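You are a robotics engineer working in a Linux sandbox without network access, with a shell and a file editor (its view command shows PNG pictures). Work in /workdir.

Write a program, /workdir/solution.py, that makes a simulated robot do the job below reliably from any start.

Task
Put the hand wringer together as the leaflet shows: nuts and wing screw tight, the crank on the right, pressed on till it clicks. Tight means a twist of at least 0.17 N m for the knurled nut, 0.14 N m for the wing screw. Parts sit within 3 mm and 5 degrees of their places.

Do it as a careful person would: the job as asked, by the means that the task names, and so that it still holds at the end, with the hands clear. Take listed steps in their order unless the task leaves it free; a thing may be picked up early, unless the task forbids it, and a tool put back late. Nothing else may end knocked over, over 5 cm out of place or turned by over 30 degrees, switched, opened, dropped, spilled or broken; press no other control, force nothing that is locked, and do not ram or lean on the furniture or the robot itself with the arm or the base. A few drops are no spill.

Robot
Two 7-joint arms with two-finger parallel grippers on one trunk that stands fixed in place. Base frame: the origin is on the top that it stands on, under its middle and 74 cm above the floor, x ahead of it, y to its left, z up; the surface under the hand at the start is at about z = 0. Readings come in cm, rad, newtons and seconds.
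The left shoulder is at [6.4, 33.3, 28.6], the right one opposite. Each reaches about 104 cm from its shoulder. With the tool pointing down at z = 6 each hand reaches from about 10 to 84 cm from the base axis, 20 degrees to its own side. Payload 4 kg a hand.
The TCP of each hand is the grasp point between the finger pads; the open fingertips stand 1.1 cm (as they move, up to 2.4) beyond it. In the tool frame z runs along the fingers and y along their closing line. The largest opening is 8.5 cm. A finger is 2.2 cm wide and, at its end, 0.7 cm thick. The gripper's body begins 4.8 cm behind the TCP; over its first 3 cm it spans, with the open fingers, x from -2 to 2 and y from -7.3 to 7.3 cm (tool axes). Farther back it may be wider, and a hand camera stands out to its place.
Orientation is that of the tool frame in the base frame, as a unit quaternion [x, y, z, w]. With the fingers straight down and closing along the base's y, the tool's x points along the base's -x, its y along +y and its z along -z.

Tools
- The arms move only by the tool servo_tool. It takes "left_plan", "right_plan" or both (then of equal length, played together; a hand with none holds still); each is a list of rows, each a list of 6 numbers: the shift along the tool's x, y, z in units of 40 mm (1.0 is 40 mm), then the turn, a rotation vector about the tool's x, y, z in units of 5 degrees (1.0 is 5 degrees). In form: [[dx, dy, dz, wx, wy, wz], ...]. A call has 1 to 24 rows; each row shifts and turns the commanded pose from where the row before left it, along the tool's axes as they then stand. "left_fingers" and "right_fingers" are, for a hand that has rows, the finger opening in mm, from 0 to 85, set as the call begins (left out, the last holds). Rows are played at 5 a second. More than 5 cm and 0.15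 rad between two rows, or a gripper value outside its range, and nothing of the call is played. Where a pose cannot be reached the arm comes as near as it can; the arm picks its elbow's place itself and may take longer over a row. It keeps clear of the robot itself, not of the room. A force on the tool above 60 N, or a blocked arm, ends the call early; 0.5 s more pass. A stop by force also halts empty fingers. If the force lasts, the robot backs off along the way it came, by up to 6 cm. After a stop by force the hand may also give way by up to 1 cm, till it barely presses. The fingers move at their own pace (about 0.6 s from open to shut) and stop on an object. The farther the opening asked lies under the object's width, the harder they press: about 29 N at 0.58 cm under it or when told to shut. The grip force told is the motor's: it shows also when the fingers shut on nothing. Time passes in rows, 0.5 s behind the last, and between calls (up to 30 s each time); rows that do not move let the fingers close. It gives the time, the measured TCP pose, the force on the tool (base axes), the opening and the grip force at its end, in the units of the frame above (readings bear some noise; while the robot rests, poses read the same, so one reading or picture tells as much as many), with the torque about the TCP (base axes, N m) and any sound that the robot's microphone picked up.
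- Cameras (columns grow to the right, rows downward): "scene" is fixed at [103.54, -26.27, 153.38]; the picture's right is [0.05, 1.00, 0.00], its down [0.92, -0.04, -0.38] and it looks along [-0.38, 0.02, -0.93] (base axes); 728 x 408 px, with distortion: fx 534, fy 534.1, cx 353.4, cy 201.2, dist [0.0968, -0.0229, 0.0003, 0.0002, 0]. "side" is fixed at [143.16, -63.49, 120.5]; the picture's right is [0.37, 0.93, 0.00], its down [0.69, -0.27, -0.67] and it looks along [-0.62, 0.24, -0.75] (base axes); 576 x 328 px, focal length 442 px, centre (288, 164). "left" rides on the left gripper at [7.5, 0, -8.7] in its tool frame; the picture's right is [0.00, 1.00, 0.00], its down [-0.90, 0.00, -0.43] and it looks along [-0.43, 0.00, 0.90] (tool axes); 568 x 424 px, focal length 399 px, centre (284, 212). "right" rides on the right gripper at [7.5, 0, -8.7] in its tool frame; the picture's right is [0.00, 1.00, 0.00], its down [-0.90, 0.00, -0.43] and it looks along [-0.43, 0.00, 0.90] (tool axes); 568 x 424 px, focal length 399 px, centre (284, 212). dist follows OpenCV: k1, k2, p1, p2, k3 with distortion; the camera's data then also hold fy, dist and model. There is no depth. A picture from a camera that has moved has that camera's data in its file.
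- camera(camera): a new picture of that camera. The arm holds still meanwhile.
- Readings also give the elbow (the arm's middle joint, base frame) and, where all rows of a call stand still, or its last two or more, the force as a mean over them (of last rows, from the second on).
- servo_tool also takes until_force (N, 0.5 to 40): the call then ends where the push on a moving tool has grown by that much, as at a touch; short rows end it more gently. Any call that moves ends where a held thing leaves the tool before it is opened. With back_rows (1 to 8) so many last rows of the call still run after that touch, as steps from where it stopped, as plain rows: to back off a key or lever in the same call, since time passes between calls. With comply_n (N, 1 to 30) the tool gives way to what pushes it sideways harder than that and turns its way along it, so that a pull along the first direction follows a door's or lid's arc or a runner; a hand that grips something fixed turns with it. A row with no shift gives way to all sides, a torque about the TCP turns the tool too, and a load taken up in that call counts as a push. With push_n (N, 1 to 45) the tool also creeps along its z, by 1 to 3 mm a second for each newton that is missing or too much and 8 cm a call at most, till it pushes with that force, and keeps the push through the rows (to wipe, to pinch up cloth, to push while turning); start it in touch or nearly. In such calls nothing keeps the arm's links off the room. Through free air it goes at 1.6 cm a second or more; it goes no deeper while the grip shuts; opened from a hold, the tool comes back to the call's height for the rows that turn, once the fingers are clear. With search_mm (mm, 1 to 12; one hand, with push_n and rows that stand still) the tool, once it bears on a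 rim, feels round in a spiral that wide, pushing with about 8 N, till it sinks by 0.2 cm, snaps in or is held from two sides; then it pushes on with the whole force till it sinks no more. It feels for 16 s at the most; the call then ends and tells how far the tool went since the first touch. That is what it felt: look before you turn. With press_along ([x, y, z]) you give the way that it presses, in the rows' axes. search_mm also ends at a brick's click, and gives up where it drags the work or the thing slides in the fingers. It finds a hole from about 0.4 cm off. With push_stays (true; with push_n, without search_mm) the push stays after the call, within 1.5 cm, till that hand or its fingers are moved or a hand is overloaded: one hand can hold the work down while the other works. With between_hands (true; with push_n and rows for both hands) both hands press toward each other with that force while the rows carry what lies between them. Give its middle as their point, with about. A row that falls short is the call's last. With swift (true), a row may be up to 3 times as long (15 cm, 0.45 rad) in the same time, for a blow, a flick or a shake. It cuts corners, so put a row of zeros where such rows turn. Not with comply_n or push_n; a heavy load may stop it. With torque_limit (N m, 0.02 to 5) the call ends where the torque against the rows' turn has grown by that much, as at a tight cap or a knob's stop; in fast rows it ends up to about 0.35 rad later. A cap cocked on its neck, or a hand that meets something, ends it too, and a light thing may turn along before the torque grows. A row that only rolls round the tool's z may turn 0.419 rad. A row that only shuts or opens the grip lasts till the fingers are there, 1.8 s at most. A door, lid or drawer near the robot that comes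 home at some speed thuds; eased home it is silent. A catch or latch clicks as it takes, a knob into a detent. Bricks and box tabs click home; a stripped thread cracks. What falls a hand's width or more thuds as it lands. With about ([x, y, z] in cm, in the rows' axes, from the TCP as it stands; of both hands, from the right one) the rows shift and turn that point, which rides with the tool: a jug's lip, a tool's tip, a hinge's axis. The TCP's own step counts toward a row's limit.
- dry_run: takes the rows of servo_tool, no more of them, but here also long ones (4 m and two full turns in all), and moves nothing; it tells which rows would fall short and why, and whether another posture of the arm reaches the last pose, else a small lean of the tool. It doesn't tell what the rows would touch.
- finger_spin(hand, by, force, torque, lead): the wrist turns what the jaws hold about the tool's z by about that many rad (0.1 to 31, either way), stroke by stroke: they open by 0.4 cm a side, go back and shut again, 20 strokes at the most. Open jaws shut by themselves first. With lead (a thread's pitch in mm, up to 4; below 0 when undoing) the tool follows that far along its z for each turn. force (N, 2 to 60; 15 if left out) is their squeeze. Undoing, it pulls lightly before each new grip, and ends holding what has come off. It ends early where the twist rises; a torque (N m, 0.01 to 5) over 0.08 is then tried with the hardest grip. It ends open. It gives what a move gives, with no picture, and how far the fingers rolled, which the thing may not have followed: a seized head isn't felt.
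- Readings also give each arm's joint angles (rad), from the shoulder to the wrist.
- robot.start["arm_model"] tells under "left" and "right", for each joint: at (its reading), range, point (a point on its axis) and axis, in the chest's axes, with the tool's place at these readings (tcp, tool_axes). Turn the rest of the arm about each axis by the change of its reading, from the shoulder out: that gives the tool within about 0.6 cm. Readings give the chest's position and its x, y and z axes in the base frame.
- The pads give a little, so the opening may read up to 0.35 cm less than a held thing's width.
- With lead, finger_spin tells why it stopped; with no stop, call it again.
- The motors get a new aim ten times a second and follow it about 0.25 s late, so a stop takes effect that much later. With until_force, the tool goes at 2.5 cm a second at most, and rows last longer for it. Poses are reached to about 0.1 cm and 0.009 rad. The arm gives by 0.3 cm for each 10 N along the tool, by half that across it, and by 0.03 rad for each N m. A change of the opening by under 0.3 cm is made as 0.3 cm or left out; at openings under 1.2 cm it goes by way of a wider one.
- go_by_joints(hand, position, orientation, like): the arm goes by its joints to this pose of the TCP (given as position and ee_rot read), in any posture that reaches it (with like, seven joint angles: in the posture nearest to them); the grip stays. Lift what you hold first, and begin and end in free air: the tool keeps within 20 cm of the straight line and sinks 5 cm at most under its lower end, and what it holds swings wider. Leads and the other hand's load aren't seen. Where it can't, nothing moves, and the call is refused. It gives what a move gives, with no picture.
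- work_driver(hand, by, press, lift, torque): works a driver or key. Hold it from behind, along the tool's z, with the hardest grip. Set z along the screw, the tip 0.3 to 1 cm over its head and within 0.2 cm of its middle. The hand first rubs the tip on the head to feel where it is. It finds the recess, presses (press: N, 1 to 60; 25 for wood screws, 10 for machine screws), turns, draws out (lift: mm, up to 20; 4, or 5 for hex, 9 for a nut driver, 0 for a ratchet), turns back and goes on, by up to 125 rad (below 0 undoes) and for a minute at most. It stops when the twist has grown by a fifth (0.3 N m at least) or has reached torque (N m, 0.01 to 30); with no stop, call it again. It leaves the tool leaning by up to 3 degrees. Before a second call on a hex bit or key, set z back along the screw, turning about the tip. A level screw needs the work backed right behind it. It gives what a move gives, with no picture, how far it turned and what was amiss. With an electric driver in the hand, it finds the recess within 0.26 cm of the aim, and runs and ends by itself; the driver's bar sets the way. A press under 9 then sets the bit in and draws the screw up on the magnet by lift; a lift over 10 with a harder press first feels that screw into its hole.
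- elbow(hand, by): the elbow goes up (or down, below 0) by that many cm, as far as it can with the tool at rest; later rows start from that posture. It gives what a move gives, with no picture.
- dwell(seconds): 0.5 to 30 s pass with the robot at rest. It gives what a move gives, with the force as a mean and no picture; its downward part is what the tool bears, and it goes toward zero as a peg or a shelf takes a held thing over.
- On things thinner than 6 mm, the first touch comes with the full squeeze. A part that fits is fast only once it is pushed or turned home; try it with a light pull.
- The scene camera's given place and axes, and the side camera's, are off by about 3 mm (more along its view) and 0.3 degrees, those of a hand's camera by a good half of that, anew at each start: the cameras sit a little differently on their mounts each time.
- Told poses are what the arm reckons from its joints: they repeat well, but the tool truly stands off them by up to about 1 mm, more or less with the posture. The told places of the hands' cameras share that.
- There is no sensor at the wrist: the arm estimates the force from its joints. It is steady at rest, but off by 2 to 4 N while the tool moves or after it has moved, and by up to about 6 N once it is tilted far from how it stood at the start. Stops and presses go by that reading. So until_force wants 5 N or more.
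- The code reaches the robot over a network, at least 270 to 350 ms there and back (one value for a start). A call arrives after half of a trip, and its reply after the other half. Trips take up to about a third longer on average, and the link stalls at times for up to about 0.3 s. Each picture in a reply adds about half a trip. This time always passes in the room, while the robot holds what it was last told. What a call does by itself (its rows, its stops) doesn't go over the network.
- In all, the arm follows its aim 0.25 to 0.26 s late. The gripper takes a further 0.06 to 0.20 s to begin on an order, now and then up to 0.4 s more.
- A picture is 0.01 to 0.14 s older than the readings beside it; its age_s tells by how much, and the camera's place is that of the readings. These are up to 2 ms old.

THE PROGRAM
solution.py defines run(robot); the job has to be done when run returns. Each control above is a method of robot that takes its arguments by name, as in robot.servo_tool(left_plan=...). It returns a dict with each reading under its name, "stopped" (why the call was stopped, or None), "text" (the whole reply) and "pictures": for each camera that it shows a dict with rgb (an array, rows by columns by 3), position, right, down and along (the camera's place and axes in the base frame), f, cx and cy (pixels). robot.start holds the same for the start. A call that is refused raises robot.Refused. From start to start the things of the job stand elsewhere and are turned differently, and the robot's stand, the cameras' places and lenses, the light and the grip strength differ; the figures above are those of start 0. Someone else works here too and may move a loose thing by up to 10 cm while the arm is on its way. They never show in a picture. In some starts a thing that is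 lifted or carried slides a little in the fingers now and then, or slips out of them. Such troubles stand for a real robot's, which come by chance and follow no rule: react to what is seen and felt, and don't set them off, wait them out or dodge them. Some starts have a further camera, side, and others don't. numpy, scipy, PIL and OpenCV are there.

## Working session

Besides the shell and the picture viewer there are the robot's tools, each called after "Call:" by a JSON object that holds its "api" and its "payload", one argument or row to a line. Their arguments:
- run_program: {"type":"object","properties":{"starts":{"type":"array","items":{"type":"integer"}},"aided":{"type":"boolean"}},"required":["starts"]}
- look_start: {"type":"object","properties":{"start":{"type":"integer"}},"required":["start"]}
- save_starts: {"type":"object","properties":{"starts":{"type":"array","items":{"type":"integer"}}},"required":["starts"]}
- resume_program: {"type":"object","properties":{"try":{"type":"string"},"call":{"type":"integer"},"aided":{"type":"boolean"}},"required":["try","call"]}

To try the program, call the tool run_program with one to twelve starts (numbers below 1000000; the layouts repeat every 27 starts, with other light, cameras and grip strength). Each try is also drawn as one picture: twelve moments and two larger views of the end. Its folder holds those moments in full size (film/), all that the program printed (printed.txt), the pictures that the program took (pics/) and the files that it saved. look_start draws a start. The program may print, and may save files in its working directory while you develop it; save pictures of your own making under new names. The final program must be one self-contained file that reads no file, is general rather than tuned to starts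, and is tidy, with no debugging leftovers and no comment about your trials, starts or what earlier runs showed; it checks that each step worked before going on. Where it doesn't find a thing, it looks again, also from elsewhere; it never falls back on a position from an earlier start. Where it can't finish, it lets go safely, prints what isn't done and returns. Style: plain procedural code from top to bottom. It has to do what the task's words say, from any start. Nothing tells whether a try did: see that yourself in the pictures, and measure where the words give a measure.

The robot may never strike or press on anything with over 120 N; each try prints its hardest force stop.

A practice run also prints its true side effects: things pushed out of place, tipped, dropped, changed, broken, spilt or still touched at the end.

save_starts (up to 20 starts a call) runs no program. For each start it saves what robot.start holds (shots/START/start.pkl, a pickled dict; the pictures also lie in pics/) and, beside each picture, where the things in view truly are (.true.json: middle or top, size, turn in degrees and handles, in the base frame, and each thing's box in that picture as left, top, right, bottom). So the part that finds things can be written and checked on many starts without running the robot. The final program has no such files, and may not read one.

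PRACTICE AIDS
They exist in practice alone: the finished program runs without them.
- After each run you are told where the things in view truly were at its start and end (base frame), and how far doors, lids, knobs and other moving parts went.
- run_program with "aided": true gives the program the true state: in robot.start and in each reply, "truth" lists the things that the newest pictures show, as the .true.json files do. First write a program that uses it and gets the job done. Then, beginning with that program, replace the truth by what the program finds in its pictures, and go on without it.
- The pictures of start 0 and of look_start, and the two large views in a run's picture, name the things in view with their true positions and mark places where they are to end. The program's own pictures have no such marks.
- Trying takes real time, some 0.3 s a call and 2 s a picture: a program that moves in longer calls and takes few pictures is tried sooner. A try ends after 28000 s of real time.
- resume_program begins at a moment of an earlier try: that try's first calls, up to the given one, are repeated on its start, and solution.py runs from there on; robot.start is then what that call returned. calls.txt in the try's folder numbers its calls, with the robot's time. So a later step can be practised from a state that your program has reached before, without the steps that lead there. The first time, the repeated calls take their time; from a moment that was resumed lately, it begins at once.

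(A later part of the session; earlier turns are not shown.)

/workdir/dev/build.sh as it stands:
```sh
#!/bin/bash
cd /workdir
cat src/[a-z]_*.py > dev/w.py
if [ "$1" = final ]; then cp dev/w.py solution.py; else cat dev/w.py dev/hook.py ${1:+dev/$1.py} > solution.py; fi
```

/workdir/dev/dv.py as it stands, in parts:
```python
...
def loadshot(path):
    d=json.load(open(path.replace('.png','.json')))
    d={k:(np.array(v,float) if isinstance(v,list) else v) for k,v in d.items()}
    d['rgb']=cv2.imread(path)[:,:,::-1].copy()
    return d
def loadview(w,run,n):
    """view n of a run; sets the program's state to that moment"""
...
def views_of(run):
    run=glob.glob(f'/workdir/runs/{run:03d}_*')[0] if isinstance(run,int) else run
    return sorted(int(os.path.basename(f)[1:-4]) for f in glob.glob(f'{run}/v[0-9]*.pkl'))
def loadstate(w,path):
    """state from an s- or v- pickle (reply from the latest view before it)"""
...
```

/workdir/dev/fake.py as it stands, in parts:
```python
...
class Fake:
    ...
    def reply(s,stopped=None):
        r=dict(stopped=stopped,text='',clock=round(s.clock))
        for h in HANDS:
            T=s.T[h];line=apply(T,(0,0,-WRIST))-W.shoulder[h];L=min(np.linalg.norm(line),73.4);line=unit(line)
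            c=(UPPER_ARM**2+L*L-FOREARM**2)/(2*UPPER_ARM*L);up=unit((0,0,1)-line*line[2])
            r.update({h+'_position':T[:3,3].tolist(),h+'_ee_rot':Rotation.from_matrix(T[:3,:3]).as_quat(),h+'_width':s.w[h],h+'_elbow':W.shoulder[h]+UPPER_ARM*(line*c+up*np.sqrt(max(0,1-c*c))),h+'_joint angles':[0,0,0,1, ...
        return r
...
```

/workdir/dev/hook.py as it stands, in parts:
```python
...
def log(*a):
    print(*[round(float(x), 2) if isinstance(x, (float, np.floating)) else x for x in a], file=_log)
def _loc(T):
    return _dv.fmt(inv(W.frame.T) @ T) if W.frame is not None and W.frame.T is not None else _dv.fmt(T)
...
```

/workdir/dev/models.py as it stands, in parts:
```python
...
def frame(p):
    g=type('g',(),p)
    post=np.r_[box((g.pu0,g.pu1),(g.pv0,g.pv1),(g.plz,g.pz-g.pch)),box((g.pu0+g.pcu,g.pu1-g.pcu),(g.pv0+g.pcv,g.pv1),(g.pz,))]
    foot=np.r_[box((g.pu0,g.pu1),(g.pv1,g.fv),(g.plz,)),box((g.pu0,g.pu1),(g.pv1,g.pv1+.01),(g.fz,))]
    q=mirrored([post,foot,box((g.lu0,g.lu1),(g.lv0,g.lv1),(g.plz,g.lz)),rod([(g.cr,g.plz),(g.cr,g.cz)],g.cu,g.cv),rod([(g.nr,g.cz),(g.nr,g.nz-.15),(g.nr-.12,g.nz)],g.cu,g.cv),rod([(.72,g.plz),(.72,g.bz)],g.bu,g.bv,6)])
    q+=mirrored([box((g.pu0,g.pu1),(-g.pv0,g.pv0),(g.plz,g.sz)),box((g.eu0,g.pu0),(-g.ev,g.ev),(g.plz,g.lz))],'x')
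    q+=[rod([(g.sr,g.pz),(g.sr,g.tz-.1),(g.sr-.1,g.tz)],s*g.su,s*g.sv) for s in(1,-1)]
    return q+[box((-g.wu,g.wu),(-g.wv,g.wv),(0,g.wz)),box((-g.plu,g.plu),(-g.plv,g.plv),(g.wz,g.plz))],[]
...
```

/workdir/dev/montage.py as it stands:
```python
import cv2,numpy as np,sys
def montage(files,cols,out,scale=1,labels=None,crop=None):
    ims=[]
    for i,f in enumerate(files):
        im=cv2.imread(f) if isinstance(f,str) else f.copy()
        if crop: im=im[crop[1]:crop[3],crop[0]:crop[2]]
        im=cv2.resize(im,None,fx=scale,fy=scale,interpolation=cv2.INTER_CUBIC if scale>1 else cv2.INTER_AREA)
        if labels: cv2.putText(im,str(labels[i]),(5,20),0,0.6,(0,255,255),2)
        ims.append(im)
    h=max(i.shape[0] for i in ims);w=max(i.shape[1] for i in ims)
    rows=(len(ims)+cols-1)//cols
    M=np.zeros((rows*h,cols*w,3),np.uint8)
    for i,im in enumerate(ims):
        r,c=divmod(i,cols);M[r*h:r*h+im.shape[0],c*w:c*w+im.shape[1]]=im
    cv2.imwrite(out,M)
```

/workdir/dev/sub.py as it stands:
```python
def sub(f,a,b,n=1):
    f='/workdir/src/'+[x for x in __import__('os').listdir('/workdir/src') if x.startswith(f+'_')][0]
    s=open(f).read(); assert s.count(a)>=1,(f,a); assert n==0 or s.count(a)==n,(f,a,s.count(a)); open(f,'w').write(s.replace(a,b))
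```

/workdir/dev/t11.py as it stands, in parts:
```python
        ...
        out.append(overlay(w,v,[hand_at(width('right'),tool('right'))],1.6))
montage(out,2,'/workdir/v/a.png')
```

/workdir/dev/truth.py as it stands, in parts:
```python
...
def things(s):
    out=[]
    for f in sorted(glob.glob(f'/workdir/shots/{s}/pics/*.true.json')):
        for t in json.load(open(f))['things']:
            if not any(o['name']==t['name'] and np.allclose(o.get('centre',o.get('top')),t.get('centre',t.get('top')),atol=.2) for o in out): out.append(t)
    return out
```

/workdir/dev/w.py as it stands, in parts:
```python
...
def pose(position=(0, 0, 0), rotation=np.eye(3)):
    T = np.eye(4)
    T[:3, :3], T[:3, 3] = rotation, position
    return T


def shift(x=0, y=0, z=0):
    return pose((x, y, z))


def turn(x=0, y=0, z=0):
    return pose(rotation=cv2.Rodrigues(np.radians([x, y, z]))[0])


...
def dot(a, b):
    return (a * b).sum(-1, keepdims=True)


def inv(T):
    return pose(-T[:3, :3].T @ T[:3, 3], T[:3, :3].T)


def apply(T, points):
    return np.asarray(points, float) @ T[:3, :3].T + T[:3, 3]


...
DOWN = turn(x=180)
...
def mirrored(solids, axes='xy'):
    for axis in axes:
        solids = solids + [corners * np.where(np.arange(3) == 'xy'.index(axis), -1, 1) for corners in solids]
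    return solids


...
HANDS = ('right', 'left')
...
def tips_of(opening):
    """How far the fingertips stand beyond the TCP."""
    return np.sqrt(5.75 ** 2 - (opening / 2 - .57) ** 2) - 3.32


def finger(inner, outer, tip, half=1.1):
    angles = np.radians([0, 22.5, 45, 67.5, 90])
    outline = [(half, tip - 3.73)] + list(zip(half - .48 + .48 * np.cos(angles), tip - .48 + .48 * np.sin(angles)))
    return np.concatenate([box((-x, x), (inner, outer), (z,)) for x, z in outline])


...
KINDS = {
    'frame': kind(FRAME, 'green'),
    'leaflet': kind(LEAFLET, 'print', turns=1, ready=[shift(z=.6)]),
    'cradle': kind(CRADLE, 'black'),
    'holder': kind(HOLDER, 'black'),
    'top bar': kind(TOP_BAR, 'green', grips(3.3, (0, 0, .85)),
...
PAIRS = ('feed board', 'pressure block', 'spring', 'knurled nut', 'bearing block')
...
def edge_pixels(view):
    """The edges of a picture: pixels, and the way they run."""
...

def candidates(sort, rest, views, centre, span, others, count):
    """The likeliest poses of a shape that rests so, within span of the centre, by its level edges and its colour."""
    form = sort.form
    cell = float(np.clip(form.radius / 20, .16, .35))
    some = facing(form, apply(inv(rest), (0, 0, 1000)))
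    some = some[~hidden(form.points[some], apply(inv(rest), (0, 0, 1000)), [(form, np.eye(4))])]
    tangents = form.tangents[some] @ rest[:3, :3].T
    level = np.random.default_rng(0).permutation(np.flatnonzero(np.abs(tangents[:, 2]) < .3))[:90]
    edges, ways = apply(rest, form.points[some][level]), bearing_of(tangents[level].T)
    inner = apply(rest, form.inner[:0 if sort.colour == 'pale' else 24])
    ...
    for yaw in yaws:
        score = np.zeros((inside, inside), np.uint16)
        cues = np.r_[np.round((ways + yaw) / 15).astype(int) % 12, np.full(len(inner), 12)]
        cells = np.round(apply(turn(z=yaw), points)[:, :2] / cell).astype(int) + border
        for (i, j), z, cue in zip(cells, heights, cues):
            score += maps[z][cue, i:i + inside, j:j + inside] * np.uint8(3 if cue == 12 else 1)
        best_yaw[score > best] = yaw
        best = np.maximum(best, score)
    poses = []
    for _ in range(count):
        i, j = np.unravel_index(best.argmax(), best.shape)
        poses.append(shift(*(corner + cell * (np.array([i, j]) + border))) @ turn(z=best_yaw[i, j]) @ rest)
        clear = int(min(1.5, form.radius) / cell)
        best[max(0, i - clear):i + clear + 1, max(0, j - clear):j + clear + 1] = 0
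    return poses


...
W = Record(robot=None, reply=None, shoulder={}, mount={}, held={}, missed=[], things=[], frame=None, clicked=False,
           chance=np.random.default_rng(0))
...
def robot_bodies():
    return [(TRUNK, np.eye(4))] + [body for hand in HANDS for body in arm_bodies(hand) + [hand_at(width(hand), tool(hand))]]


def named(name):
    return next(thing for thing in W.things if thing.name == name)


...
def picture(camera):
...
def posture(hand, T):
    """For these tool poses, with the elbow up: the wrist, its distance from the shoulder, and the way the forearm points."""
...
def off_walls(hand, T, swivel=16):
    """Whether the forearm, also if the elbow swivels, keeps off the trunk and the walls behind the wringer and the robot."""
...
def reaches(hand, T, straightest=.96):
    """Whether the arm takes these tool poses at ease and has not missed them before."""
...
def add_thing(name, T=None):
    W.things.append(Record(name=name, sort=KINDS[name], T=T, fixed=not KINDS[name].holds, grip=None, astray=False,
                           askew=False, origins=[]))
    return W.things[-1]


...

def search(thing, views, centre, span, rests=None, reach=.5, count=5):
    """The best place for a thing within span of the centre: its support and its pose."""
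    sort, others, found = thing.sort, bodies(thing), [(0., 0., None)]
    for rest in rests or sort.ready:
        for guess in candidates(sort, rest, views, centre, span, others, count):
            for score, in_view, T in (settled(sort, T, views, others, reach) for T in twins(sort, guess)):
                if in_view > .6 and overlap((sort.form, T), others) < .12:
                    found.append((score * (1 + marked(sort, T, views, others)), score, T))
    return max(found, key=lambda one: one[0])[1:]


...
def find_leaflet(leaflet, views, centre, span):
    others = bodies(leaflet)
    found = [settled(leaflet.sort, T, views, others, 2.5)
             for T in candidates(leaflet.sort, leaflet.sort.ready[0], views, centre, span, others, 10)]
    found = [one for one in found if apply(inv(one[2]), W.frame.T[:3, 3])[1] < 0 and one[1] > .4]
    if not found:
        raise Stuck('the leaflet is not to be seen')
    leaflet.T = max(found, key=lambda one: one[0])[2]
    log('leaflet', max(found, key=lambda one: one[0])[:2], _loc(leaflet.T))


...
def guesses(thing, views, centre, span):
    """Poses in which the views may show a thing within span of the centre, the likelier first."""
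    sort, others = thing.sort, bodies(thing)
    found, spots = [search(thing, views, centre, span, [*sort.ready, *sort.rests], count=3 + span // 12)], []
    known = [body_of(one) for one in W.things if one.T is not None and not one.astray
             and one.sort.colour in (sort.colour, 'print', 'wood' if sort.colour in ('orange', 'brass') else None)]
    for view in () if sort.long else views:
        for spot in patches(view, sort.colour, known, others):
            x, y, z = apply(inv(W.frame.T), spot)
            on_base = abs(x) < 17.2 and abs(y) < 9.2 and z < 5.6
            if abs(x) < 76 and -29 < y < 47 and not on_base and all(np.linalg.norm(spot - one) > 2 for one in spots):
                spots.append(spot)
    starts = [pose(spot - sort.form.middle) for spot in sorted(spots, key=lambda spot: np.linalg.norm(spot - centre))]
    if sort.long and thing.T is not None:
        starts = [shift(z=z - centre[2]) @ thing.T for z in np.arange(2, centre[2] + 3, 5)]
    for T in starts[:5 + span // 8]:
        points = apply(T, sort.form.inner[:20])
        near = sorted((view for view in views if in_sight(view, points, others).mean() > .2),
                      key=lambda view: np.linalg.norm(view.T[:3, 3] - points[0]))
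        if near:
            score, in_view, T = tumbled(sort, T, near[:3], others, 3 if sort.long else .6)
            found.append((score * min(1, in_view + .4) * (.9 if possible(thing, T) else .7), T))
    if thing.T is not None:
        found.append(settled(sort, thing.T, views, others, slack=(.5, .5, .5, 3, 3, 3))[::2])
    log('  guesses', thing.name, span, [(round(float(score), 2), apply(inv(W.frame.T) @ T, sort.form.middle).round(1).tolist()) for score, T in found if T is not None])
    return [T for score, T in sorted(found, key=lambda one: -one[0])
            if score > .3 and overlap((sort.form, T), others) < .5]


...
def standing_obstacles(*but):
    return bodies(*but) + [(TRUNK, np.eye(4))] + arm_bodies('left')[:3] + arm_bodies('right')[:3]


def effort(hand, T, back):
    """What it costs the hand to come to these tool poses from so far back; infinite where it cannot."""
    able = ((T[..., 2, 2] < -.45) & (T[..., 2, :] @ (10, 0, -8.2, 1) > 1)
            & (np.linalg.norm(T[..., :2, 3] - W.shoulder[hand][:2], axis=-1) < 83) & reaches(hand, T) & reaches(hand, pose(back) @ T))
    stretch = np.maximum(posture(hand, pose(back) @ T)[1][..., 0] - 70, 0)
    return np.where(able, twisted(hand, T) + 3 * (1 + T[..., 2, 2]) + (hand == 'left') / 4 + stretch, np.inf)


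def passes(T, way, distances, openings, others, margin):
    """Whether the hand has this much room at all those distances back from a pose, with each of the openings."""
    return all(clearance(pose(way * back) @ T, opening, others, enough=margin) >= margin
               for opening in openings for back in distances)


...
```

Call:
{"api": "save_starts", "payload": {
  "starts": [1020,1021,1022,1023,1024,1025,1026,1027,1028,1029,1030,1031,1032,1033,1034,1035,1036,1037,1038,1039]
}}

```text
shots/1020: start.pkl, pics/000_scene.true.json, pics/000_right.true.json, pics/000_left.true.json, pics/000_side.true.json
shots/1021: start.pkl, pics/000_scene.true.json, pics/000_right.true.json, pics/000_left.true.json, pics/000_side.true.json
shots/1022: start.pkl, pics/000_scene.true.json, pics/000_right.true.json, pics/000_left.true.json, pics/000_side.true.json
shots/1023: start.pkl, pics/000_scene.true.json, pics/000_right.true.json, pics/000_left.true.json, pics/000_side.true.json
shots/1024: start.pkl, pics/000_scene.true.json, pics/000_right.true.json, pics/000_left.true.json, pics/000_side.true.json
shots/1025: start.pkl, pics/000_scene.true.json, pics/000_right.true.json, pics/000_left.true.json, pics/000_side.true.json
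shots/1026: start.pkl, pics/000_scene.true.json, pics/000_right.true.json, pics/000_left.true.json, pics/000_side.true.json
shots/1027: start.pkl, pics/000_scene.true.json, pics/000_right.true.json, pics/000_left.true.json, pics/000_side.true.json
shots/1028: start.pkl, pics/000_scene.true.json, pics/000_right.true.json, pics/000_left.true.json, pics/000_side.true.json
shots/1029: start.pkl, pics/000_scene.true.json, pics/000_right.true.json, pics/000_left.true.json, pics/000_side.true.json
shots/1030: start.pkl, pics/000_scene.true.json, pics/000_right.true.json, pics/000_left.true.json, pics/000_side.true.json
shots/1031: start.pkl, pics/000_scene.true.json, pics/000_right.true.json, pics/000_left.true.json, pics/000_side.true.json
shots/1032: start.pkl, pics/000_scene.true.json, pics/000_right.true.json, pics/000_left.true.json, pics/000_side.true.json
shots/1033: start.pkl, pics/000_scene.true.json, pics/000_right.true.json, pics/000_left.true.json, pics/000_side.true.json
shots/1034: start.pkl, pics/000_scene.true.json, pics/000_right.true.json, pics/000_left.true.json, pics/000_side.true.json
shots/1035: start.pkl, pics/000_scene.true.json, pics/000_right.true.json, pics/000_left.true.json, pics/000_side.true.json
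shots/1036: start.pkl, pics/000_scene.true.json, pics/000_right.true.json, pics/000_left.true.json, pics/000_side.true.json
shots/1037: start.pkl, pics/000_scene.true.json, pics/000_right.true.json, pics/000_left.true.json, pics/000_side.true.json
shots/1038: start.pkl, pics/000_scene.true.json, pics/000_right.true.json, pics/000_left.true.json, pics/000_side.true.json
shots/1039: start.pkl, pics/000_scene.true.json, pics/000_right.true.json, pics/000_left.true.json, pics/000_side.true.json
```

Call:
{"api": "save_starts", "payload": {
  "starts": [1040,1041,1042,1043,1044,1045,1046,1047,1048,1049,1050,1051,1052,1053,1054,1055,1056,1057,1058,1059]
}}

```text
shots/1040: start.pkl, pics/000_scene.true.json, pics/000_right.true.json, pics/000_left.true.json, pics/000_side.true.json
shots/1041: start.pkl, pics/000_scene.true.json, pics/000_right.true.json, pics/000_left.true.json, pics/000_side.true.json
shots/1042: start.pkl, pics/000_scene.true.json, pics/000_right.true.json, pics/000_left.true.json, pics/000_side.true.json
shots/1043: start.pkl, pics/000_scene.true.json, pics/000_right.true.json, pics/000_left.true.json, pics/000_side.true.json
shots/1044: start.pkl, pics/000_scene.true.json, pics/000_right.true.json, pics/000_left.true.json, pics/000_side.true.json
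shots/1045: start.pkl, pics/000_scene.true.json, pics/000_right.true.json, pics/000_left.true.json, pics/000_side.true.json
shots/1046: start.pkl, pics/000_scene.true.json, pics/000_right.true.json, pics/000_left.true.json, pics/000_side.true.json
shots/1047: start.pkl, pics/000_scene.true.json, pics/000_right.true.json, pics/000_left.true.json, pics/000_side.true.json
shots/1048: start.pkl, pics/000_scene.true.json, pics/000_right.true.json, pics/000_left.true.json, pics/000_side.true.json
shots/1049: start.pkl, pics/000_scene.true.json, pics/000_right.true.json, pics/000_left.true.json, pics/000_side.true.json
shots/1050: start.pkl, pics/000_scene.true.json, pics/000_right.true.json, pics/000_left.true.json, pics/000_side.true.json
shots/1051: start.pkl, pics/000_scene.true.json, pics/000_right.true.json, pics/000_left.true.json, pics/000_side.true.json
shots/1052: start.pkl, pics/000_scene.true.json, pics/000_right.true.json, pics/000_left.true.json, pics/000_side.true.json
shots/1053: start.pkl, pics/000_scene.true.json, pics/000_right.true.json, pics/000_left.true.json, pics/000_side.true.json
shots/1054: start.pkl, pics/000_scene.true.json, pics/000_right.true.json, pics/000_left.true.json, pics/000_side.true.json
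shots/1055: start.pkl, pics/000_scene.true.json, pics/000_right.true.json, pics/000_left.true.json, pics/000_side.true.json
shots/1056: start.pkl, pics/000_scene.true.json, pics/000_right.true.json, pics/000_left.true.json, pics/000_side.true.json
shots/1057: start.pkl, pics/000_scene.true.json, pics/000_right.true.json, pics/000_left.true.json, pics/000_side.true.json
shots/1058: start.pkl, pics/000_scene.true.json, pics/000_right.true.json, pics/000_left.true.json, pics/000_side.true.json
shots/1059: start.pkl, pics/000_scene.true.json, pics/000_right.true.json, pics/000_left.true.json, pics/000_side.true.json
```

```bash
cd /workdir/dev; cat > t_tmp.py <<'E'
from dv import *
rows=[];ims=[]
dirs=sorted(glob.glob('/workdir/shots/*'),key=lambda p:int(os.path.basename(p)))+['/workdir/runs/030_start38']
for d in dirs:
    im=cv2.imread(d+'/pics/000_right.png')[:,:,::-1]
    il=cv2.imread(d+'/pics/000_left.png')[:,:,::-1]
    r=[]
    for x in (im,il):
        fing=np.r_[x[385:415,15:60].reshape(-1,3),x[385:415,-60:-15].reshape(-1,3)].mean(0)
        r+=[np.log(fing[2]/fing[0]),np.log(fing[1]/np.sqrt(fing[0]*fing[2])),(x.max(2)>=253).mean(),np.median(x[:280].max(2))]
    rows.append((os.path.basename(d),*r))
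a=np.array([r[1:] for r in rows])
print(np.percentile(a,[0,5,25,50,75,95,100],axis=0))
print(rows[-1])
for k,nm in ((0,'cast'),(2,'clip'),(3,'med')):
    o=np.argsort(a[:,k]);print(nm,[(rows[i][0],round(a[i,k],2)) for i in o[:4]],[(rows[i][0],round(a[i,k],2)) for i in o[-8:]])
t=[cv2.resize(cv2.imread(d+'/pics/000_right.png'),(170,127),interpolation=cv2.INTER_AREA) for d in dirs]
for x,r in zip(t,rows): cv2.putText(x,r[0][-4:],(50,122),0,.5,(0,0,255),2)
while len(t)%10:t.append(t[0]*0)
cv2.imwrite('/workdir/v/a.png',np.vstack([np.hstack(t[i:i+10]) for i in range(0,len(t),10)]))
E
python3 t_tmp.py | sed 's/np.float64//g'
```

```text
[[ -0.39  -0.02   0.   148.    -0.48  -0.01   0.   130.  ]
 [ -0.36  -0.01   0.   160.05  -0.4    0.     0.   143.05]
 [ -0.31   0.01   0.   174.    -0.33   0.01   0.   158.75]
 [ -0.28   0.02   0.01 188.    -0.29   0.02   0.   170.  ]
 [ -0.24   0.03   0.02 203.25  -0.24   0.03   0.02 180.25]
 [ -0.16   0.06   0.29 224.65  -0.17   0.05   0.07 198.6 ]
 [  0.45   0.11   0.57 254.    -0.02   0.06   0.31 232.  ]]
('030_start38', (0.4519851237430572), (0.10695303689064618), (0.5689816967844805), (254.0), (-0.18336545313031966), (0.004097672510556148), (0.3100335503587563), (232.0))
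cast [('26', (-0.39)), ('5', (-0.37)), ('1019', (-0.36)), ('1047', (-0.36))] [('4', (-0.18)), ('1015', (-0.17)), ('1056', (-0.17)), ('1043', (-0.15)), ('6', (-0.14)), ('7', (-0.14)), ('1036', (-0.11)), ('030_start38', (0.45))]
clip [('14', (0.0)), ('8', (0.0)), ('24', (0.0)), ('1011', (0.0))] [('1016', (0.18)), ('1059', (0.2)), ('1008', (0.29)), ('1005', (0.29)), ('1022', (0.36)), ('1045', (0.4)), ('1055', (0.43)), ('030_start38', (0.57))]
med [('1043', (148.0)), ('1017', (151.0)), ('4', (153.0)), ('1', (158.0))] [('1010', (218.0)), ('1005', (219.0)), ('15', (224.0)), ('1023', (225.0)), ('1022', (237.0)), ('1045', (247.0)), ('1055', (249.0)), ('030_start38', (254.0))]
```

View /workdir/v/a.png

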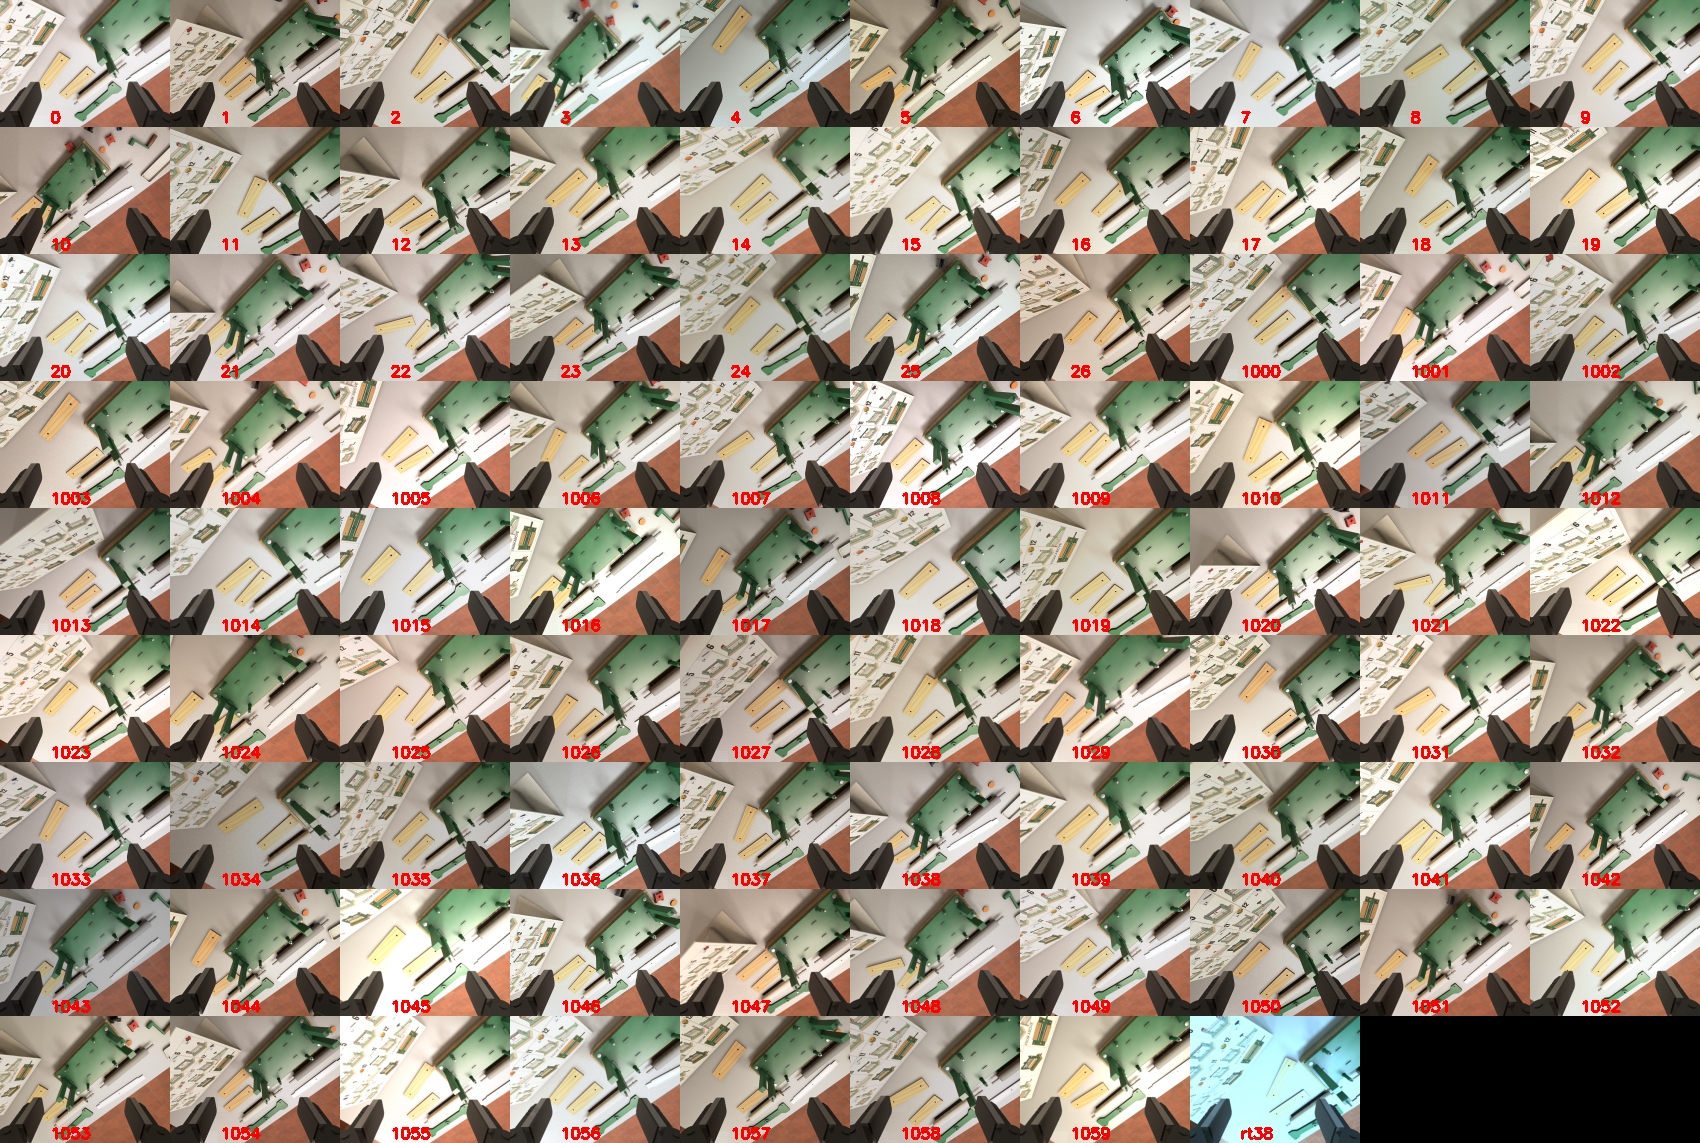

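```bash
cd /workdir/dev
grep -n "view_of" ../src/*.py *.py | grep -v '^w.py' | cut -c1-150; cat > t_tmp.py <<'E'
from dv import *
dirs=sorted(glob.glob('/workdir/shots/*'),key=lambda p:int(os.path.basename(p)))+['/workdir/runs/030_start38']
def tint(rgb):
    p=rgb[::3,::3].reshape(-1,3).astype(float);p=p[p.max(1)<248]
    t=np.median(p[p.min(1)>=np.percentile(p.min(1),80)],0)
    return t/t.mean()
for cam in ('right','left','scene','side'):
    r=[];nm=[]
    for d in dirs:
        f=d+f'/pics/000_{cam}.png'
        if os.path.exists(f):
            im=cv2.imread(f)[:,:,::-1];r.append(tint(im));nm.append(os.path.basename(d))
    r=np.array(r);l=np.c_[np.log(r[:,2]/r[:,0]),np.log(r[:,1]/np.sqrt(r[:,0]*r[:,2]))]
    print(cam,len(r),np.percentile(l,[0,5,50,95,100],axis=0).T,r[-1],[ (nm[i],l[i].round(2)) for i in np.argsort(-np.abs(l-np.median(l,0)).sum(1))[:3]])
E
python3 t_tmp.py
```

```text
../src/c_seeing.py:9:def view_of(shot, bodies):
../src/d_moving.py:58:    view = view_of(shot, robot_bodies())
../src/e_knowing.py:11:    view, y = view_of(shot, []), width(hand) / 2
../src/e_knowing.py:217:    views = [view_of(shot, robot_bodies()) for shot in W.robot.start['pictures'].values()]
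mklay.py:10:    views=[view_of(shot,robot_bodies()) for shot in st['pictures'].values()]
t1.py:8:    v=view_of(d['pictures']['scene'],bodies);items=[]
t3.py:5:vs=[view_of(loadshot(f),[]) for f in sorted(glob.glob('/workdir/runs/004_start0/pics/*_right.png'))]
t3.py:11:    d=pickle.load(open(f'/workdir/shots/{s}/start.pkl','rb'));v=view_of(d['pictures']['scene'],[])
x_survey.py:3:    views = [view_of(shot, robot_bodies()) for shot in robot.start['pictures'].values()]
right 88 [[-0.16 -0.15 -0.06  0.02  0.32]
 [-0.01 -0.01  0.01  0.04  0.1 ]] [0.81 1.06 1.12] [('030_start38', array([0.32, 0.1 ])), ('5', array([-0.16,  0.05])), ('1059', array([-0.16,  0.03]))]
left 88 [[-0.5  -0.2  -0.07  0.    0.03]
 [-0.08 -0.01  0.01  0.02  0.04]] [1.29 0.93 0.78] [('030_start38', array([-0.5 , -0.08])), ('1018', array([-0.47, -0.06])), ('26', array([-0.22, -0.01]))]
scene 88 [[-0.28 -0.2  -0.1  -0.03  0.  ]
 [-0.03 -0.01  0.01  0.03  0.04]] [1.05 0.99 0.96] [('1042', array([-0.28, -0.02])), ('1049', array([-0.27, -0.03])), ('14', array([-0.23,  0.01]))]
side 88 [[-0.29 -0.24 -0.16 -0.03  0.01]
 [-0.02 -0.01  0.02  0.04  0.04]] [1.09 0.99 0.92] [('21', array([0.01, 0.02])), ('1033', array([-0.02, -0.  ])), ('1043', array([-0.01,  0.  ]))]
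```

```bash
cd /workdir/dev; cat > t_edit.py <<'E'
from sub import sub
sub('c','''def view_of(shot, bodies):
    """A picture without its distortion, its camera, and the bodies of the robot that stand in it."""''','''def balanced(image, tint):
    """A picture's colours with the table as white. A channel that is burnt out counts as at least as bright as the others."""
    burnt, image = image > 247, image / tint
    level = np.where(burnt.all(2), image.max(2), (image * ~burnt).sum(2) / np.maximum((~burnt).sum(2), 1))
    image = np.maximum(image, burnt * level[..., None])
    pixels = image[::3, ::3].reshape(-1, 3)
    grey = pixels[(np.ptp(pixels, axis=1) < .25 * pixels.max(1)) & (pixels.max(1) > 70)]
    return np.float32(image / (np.median(grey, 0) if len(grey) > 200 else 180))


def view_of(shot, bodies, tint=1.):
    """A picture without its distortion, its camera, and the bodies of the robot that stand in it."""''')
sub('c','''    pixels = image[::3, ::3].reshape(-1, 3)
    grey = pixels[(np.ptp(pixels, axis=1) < .25 * pixels.max(1)) & (pixels.max(1) > 70)]
    white = np.median(grey, 0) if len(grey) > 200 else np.full(3, 180.)
    change''','''    change''')
sub('c','cv2.cvtColor(image / np.float32(white), cv2.COLOR_RGB2HSV)','cv2.cvtColor(balanced(image, tint), cv2.COLOR_RGB2HSV)')
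sub('c','''    return (((hue - first) % 360 <= last - first) &''','''    last = last + 12 * (view.image[rows, columns, 0] > 247)
    return (((hue - first) % 360 <= last - first) &''')
sub('d','view = view_of(shot, robot_bodies())','view = view_of(shot, robot_bodies(), W.tint.get(camera, 1.))')
sub('d','mount={}, held','mount={}, tint={}, held')
sub('e','''    """Finds how the camera sits on its mount, from the open fingers' pads in its picture."""
''','''    """Finds how the camera sits on its mount, and any strong colour cast, from the open fingers in its picture."""
    cast = np.log(shot['rgb'][-40:-10, np.r_[15:60, -60:-15]].mean((0, 1)) / FINGER_COLOUR)
    W.tint[hand] = np.exp(cast - np.clip(cast, cast.mean() - .08, cast.mean() + .08))
''')
sub('e',"views = [view_of(shot, robot_bodies()) for shot in W.robot.start['pictures'].values()]","views = [view_of(shot, robot_bodies(), W.tint.get(camera, 1.)) for camera, shot in W.robot.start['pictures'].items()]")
sub('c',''''pale': (0, 360, 0, .22, .45, 9)}
''',''''pale': (0, 360, 0, .22, .45, 9)}
FINGER_COLOUR = (57, 51, 43)
''')
E
python3 t_edit.py; ./build.sh x_a; cat > t_tmp.py <<'E'
from dv import *
import w
from w import *
run='/workdir/runs/030_start38'
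for h in HANDS:
    sh=loadshot(f'{run}/pics/000_{h}.png')
    cast = np.log(sh['rgb'][-40:-10, np.r_[15:60, -60:-15]].mean((0, 1)) / FINGER_COLOUR)
    W.tint[h]=np.exp(cast - np.clip(cast, cast.mean() - .08, cast.mean() + .08));print(h,cast,W.tint[h])
vs=[loadview(w,run,n) for n in views_of(run)[1:10]]
out=[]
for v in vs:
    im=np.uint8(np.clip(cv2.cvtColor(v.hsv,cv2.COLOR_HSV2BGR)*190,0,255))
    e=edge_pixels(v)[0].astype(int);im[e[:,1],e[:,0]]=(255,0,255);out.append(im);print(v.n,v.grain)
cv2.imwrite('/workdir/v/a.png',np.vstack([np.hstack(out[i:i+3]) for i in (0,3,6)]))
loadstate(w,f'{run}/v048.pkl')
W.things=W.things[:2]
for name, sort in KINDS.items():
    for _ in range((name in PAIRS) + 1 if sort.holds else 0):
        add_thing(name)
for thing in W.things[2:]:
    score,T=search(thing,vs,W.frame.T[:2,3],58);print(thing.name,round(score,2),w._loc(T) if T is not None else None)
    thing.T=T if score>.45 else None
print([(t['name'],apply(inv(W.frame.T),t['centre'])) for t in W.reply['truth'] if 'bar' in t['name']])
E
python3 t_tmp.py
```

```text
right [-0.46 -0.02  0.27] [0.73 1.   1.3 ]
left [-0.04 -0.02  0.06] [1. 1. 1.]
7 3.1851063
10 2.7116973
13 2.0519953
16 2.4358454
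19 3.3088908
22 2.8178391
30 4.4659514
35 4.6398854
42 3.3802183
top bar 0.93 [-31.66 -22.9   -0.03] [ 0.02 -0.04 -4.35]
feed board 0.91 [-27.15   6.35  -0.01] [ 0.   -0.05 21.41]
feed board 0.82 [-33.14  -5.42  -0.02] [ 0.01 -0.04 -4.43]
long roller 0.81 [-26.97 -13.18   2.18] [ 0.01 -0.02 -0.08]
short roller 0.76 [  8.96 -13.12   2.17] [0.01 0.03 0.07]
drip pan 0.64 [ 35.76 -22.62   0.  ] [ 0.01 -0.03 -0.16]
pressure bar 0.39 [  3.28 -23.79  -0.02] [ 0.01 -0.01  8.15]
crank 0.82 [27.09 -5.16  0.97] [-179.98   -0.03   -5.23]
pressure block 0.67 [24.79 10.49  0.  ] [ 0.   -0.04 18.9 ]
pressure block 0.64 [22.01  2.87  0.  ] [ 0.   -0.03 17.65]
spring 0.8 [34.34  3.24  0.  ] [   0.01    0.02 -136.81]
spring 0.72 [33.94  9.1  -0.  ] [   0.01    0.03 -131.44]
thrust pad 0.44 [-51.15 -30.74  -0.04] [   0.01    0.03 -134.73]
knurled nut 0.78 [31.4 16.8 -0. ] [   0.01    0.03 -131.24]
knurled nut 0.68 [39.59 -9.64 -0.  ] [   0.01    0.03 -134.92]
bearing block 0.65 [16.98 14.01  0.01] [  0.03  -0.03 -14.96]
bearing block 0.63 [21.96 16.7   0.  ] [ 0.02 -0.04  2.94]
wing screw 0.62 [40.98  7.12  3.15] [ 0.01 -0.03  0.32]
[('pressure bar', array([  3.42, -23.93,   0.79])), ('top bar', array([-31.59, -22.87,   0.97]))]
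```

View /workdir/v/a.png

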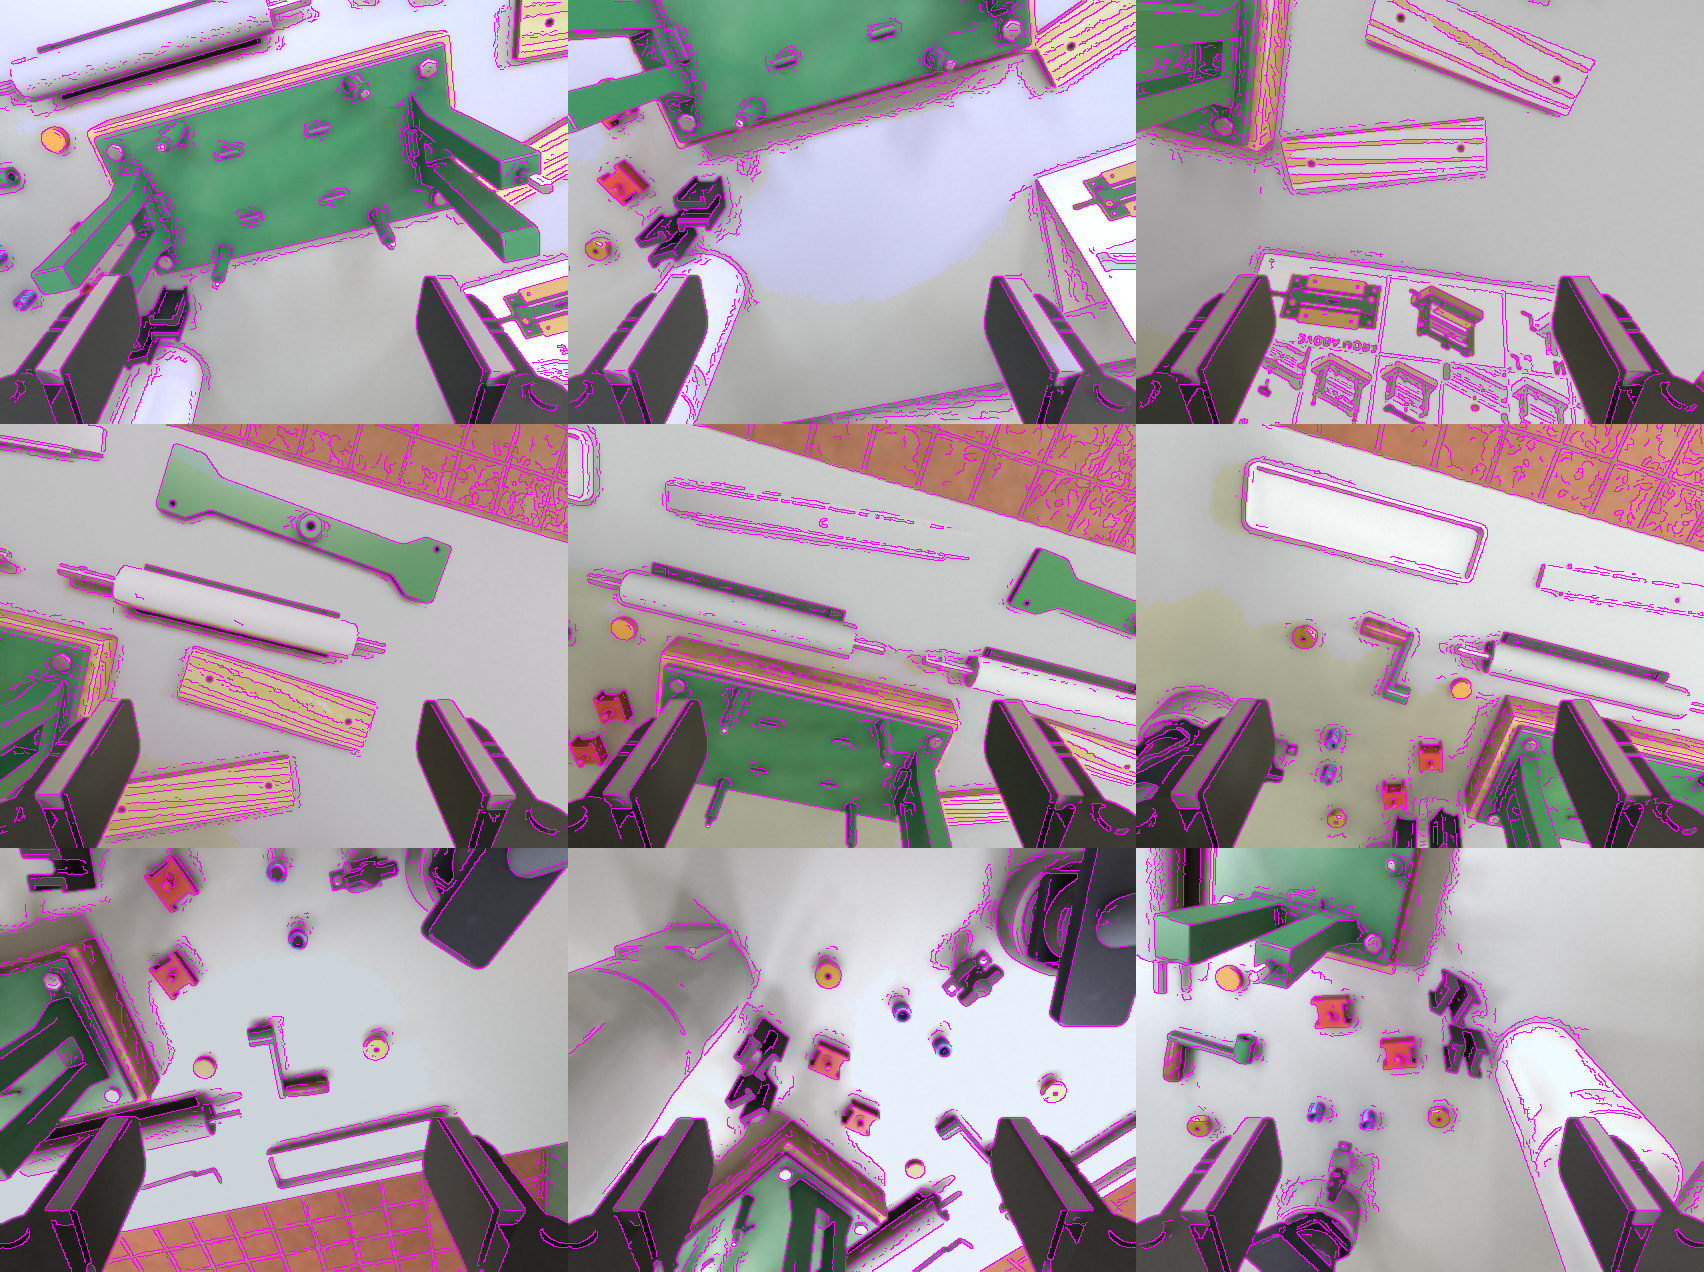

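```bash
cd /workdir/dev; cat > t_edit.py <<'E'
from sub import sub
sub('c','''def candidates(sort, rest, views, centre, span, others, count):
    """The likeliest poses of a shape that rests so, within span of the centre, by its level edges and its colour."""''','''def candidates(sort, rest, views, centre, span, others):
    """Poses of a shape that rests so, within span of the centre: the likeliest by its level edges and its colour first."""''')
sub('c','''    poses = []
    for _ in range(count):
        i, j = np.unravel_index(best.argmax(), best.shape)
        poses.append(shift(*(corner + cell * (np.array([i, j]) + border))) @ turn(z=best_yaw[i, j]) @ rest)
''','''    while best.any():
        i, j = np.unravel_index(best.argmax(), best.shape)
        yield shift(*(corner + cell * (np.array([i, j]) + border))) @ turn(z=best_yaw[i, j]) @ rest
''')
sub('c','''max(0, j - clear):j + clear + 1] = 0
    return poses
''','''max(0, j - clear):j + clear + 1] = 0
''')
sub('e','''def search(thing''','''def over_table(point):
    x, y, _ = apply(inv(W.frame.T), point) if W.frame else (0, 0, 0)
    return abs(x) < 76 and -29 < y < 47


def search(thing''')
sub('e','''        for guess in candidates(sort, rest, views, centre, span, others, count):
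''','''        poses = (T for T in candidates(sort, rest, views, centre, span, others) if over_table(T[:3, 3]))
        for guess in itertools.islice(poses, count):
''')
sub('e','''candidates(leaflet.sort, leaflet.sort.ready[0], views, centre, span, others, 10)]''','''itertools.islice(candidates(leaflet.sort, leaflet.sort.ready[0], views, centre, span, others), 10)]''')
sub('e','if abs(x) < 76 and -29 < y < 47 and not on_base','if over_table(spot) and not on_base')
E
python3 t_edit.py; ./build.sh x_a; python3 t_tmp.py | grep -i "pad\|bar"; cat > t_tmp.py <<'E'
from dv import *
import w
from w import *
run='/workdir/runs/030_start45'
loadstate(w,f'{run}/v848.pkl')
print([(h,w._loc(T)) for h,T in W.missed])
crank=named('crank');way=W.frame.T[:3,0];point=apply(crank.T,(2.61,0,0));thing=crank;onward=-way
print(W.shoulder,[apply(inv(W.frame.T),W.shoulder[h]) for h in HANDS])
tips, options = np.concatenate(mirrored([finger(0, .68, tips_of(0))], 'y')), []
for side, lean, angle in itertools.product(range(0, 360, 15), (15, 30, 45, 60), (0, 180)):
    T = turn(z=side) @ turn(y=lean) @ turn(z=angle) @ DOWN
    if T[:3, 2] @ way < -.6:
        depths = apply(T, tips) @ way
        T = pose(point - apply(T, tips)[depths < depths.min() + .05].mean(0)) @ T
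        options += [(effort(hand, T, 2 * way) + 4 * abs(T[:3, 1] @ way), hand, T,(side,lean,angle)) for hand in HANDS]
others = standing_obstacles(thing)
for cost, hand, T,k in sorted(options, key=lambda option: option[0]):
    wr,ln,fo=posture(hand,T)
    if hand=='left' or cost<np.inf: print(k,hand,cost,reaches(hand,T),off_walls(hand,T),ln,dot(fo,T[:3,2]),passes(T, way, (0, 2), [0], others, .1),passes(T, onward, (.5, 1), [0], others, .1))
E
python3 t_tmp.py; grep -h -A12 "right_fingers': 40.0" ../runs/030_start{36,37,41,46}/log.txt | grep push_n | cut -c1-200
```

```text
top bar 0.93 [-31.66 -22.9   -0.03] [ 0.02 -0.04 -4.35]
pressure bar 0.39 [  3.28 -23.79  -0.02] [ 0.01 -0.01  8.15]
thrust pad 0.74 [21.31 -7.51 -0.01] [   0.01    0.04 -133.53]
[('pressure bar', array([  3.42, -23.93,   0.79])), ('top bar', array([-31.59, -22.87,   0.97]))]
[]
{'right': array([  5.99, -32.99,  28.59]), 'left': array([ 5.99, 33.01, 28.59])} [array([22.28, 25.15, 28.58]), array([ 68.97, -21.5 ,  28.54])]
(135, 45, 0) right 1.4227016345651495 True True [32.26] [0.58] True False
(150, 45, 180) left 2.276082461686307 True True [38.84] [0.79] True False
(120, 45, 0) right 2.3217869037460632 True True [36.45] [0.49] True False
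(150, 45, 0) right 2.583475350020809 True True [27.66] [0.65] True False
(120, 60, 0) right 2.9394404595460193 True True [40.22] [0.31] True False
(150, 45, 0) left 3.0557545134807587 True True [38.84] [0.79] True False
(105, 45, 0) right 3.1627074465040677 True True [40.56] [0.39] True False
(105, 60, 0) right 3.7810151904800993 True True [44.73] [0.19] True False
(90, 60, 0) right 4.5036950765831625 True True [48.47] [0.08] True False
(90, 60, 0) left 5.539097373232206 True True [30.02] [0.48] True False
(90, 60, 180) left inf False True [30.02] [0.48] True False
(105, 45, 0) left inf False True [31.66] [0.85] True False
(105, 45, 180) left inf False True [31.66] [0.85] True False
(105, 60, 0) left inf True True [26.57] [0.36] True False
(105, 60, 180) left inf False True [26.57] [0.36] True False
(120, 45, 0) left inf False True [32.04] [0.85] True False
(120, 45, 180) left inf False True [32.04] [0.85] True False
(120, 60, 0) left inf True True [27.04] [0.38] True False
(120, 60, 180) left inf False True [27.04] [0.38] True False
(135, 45, 0) left inf False True [34.66] [0.84] True False
(135, 45, 180) left inf False True [34.66] [0.84] True False
(135, 60, 0) left inf False False [30.74] [0.49] True False
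(135, 60, 180) left inf False False [30.74] [0.49] True False
(150, 60, 0) left inf False False [36.43] [0.55] False False
(150, 60, 180) left inf False False [36.43] [0.55] False False
(165, 45, 0) left inf False False [44.63] [0.68] True False
(165, 45, 180) left inf False False [44.63] [0.68] True False
(165, 60, 0) left inf False False [43.77] [0.5] True False
(165, 60, 180) left inf False False [43.77] [0.5] True False
(180, 60, 0) left inf False False [51.4] [0.35] True False
(180, 60, 180) left inf False False [51.4] [0.35] True False
#987 2495.6 servo_tool {'right_plan': 10, 'push_n': 15, 'press_along': [-0.7101900423204532, -0.005659136240659437, 0.7039872711675137]} [19.95 -0.25 10.8 ] [179.87  44.34   0.07] F[-14.5, 6.1, 0.8] w
#988 2498.4 servo_tool {'right_plan': 10, 'push_n': 25, 'press_along': [-0.7151868402340329, -0.0027910213396840767, 0.6989277457333783]} [19.82 -0.24 10.81] [179.73  43.98   0.34] F[-23.5, 12.3, 3.4]
#979 2508.5 servo_tool {'right_plan': 10, 'push_n': 15, 'press_along': [-0.7072589857118912, -0.0013104073218698946, 0.7069533294089777]} [19.86 -0.12 10.73] [179.21  44.33  -0.16] F[-12.1, 9.3, -1.0]
#980 2511.4 servo_tool {'right_plan': 10, 'push_n': 25, 'press_along': [-0.7153395738220228, -0.006748775842969834, 0.6987444083130457]} [19.75 -0.12 10.72] [179.3   44.08  -0.2 ] F[-23.2, 12.8, 2.5] 
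#839 2206.9 servo_tool {'right_plan': 10, 'push_n': 15, 'press_along': [-0.7098520724693589, -0.006083858003142114, 0.7043245146115202]} [19.89 -0.06 10.76] [-179.81   44.34    0.45] F[-13.1, 7.6, 3.0
#1160 2774.2 servo_tool {'right_plan': 10, 'push_n': 15, 'press_along': [-0.7105585666623587, 0.0010487270058805258, 0.7036372812141223]} [19.65  0.1  10.77] [179.59  44.68  -0.31] F[-12.5, 10.0, -0.3
#1161 2777.0 servo_tool {'right_plan': 10, 'push_n': 25, 'press_along': [-0.7110611152048489, 0.0003367454160766196, 0.7031301281030147]} [19.55  0.12 10.81] [179.68  44.15  -0.29] F[-21.5, 13.7, 1.5]
```

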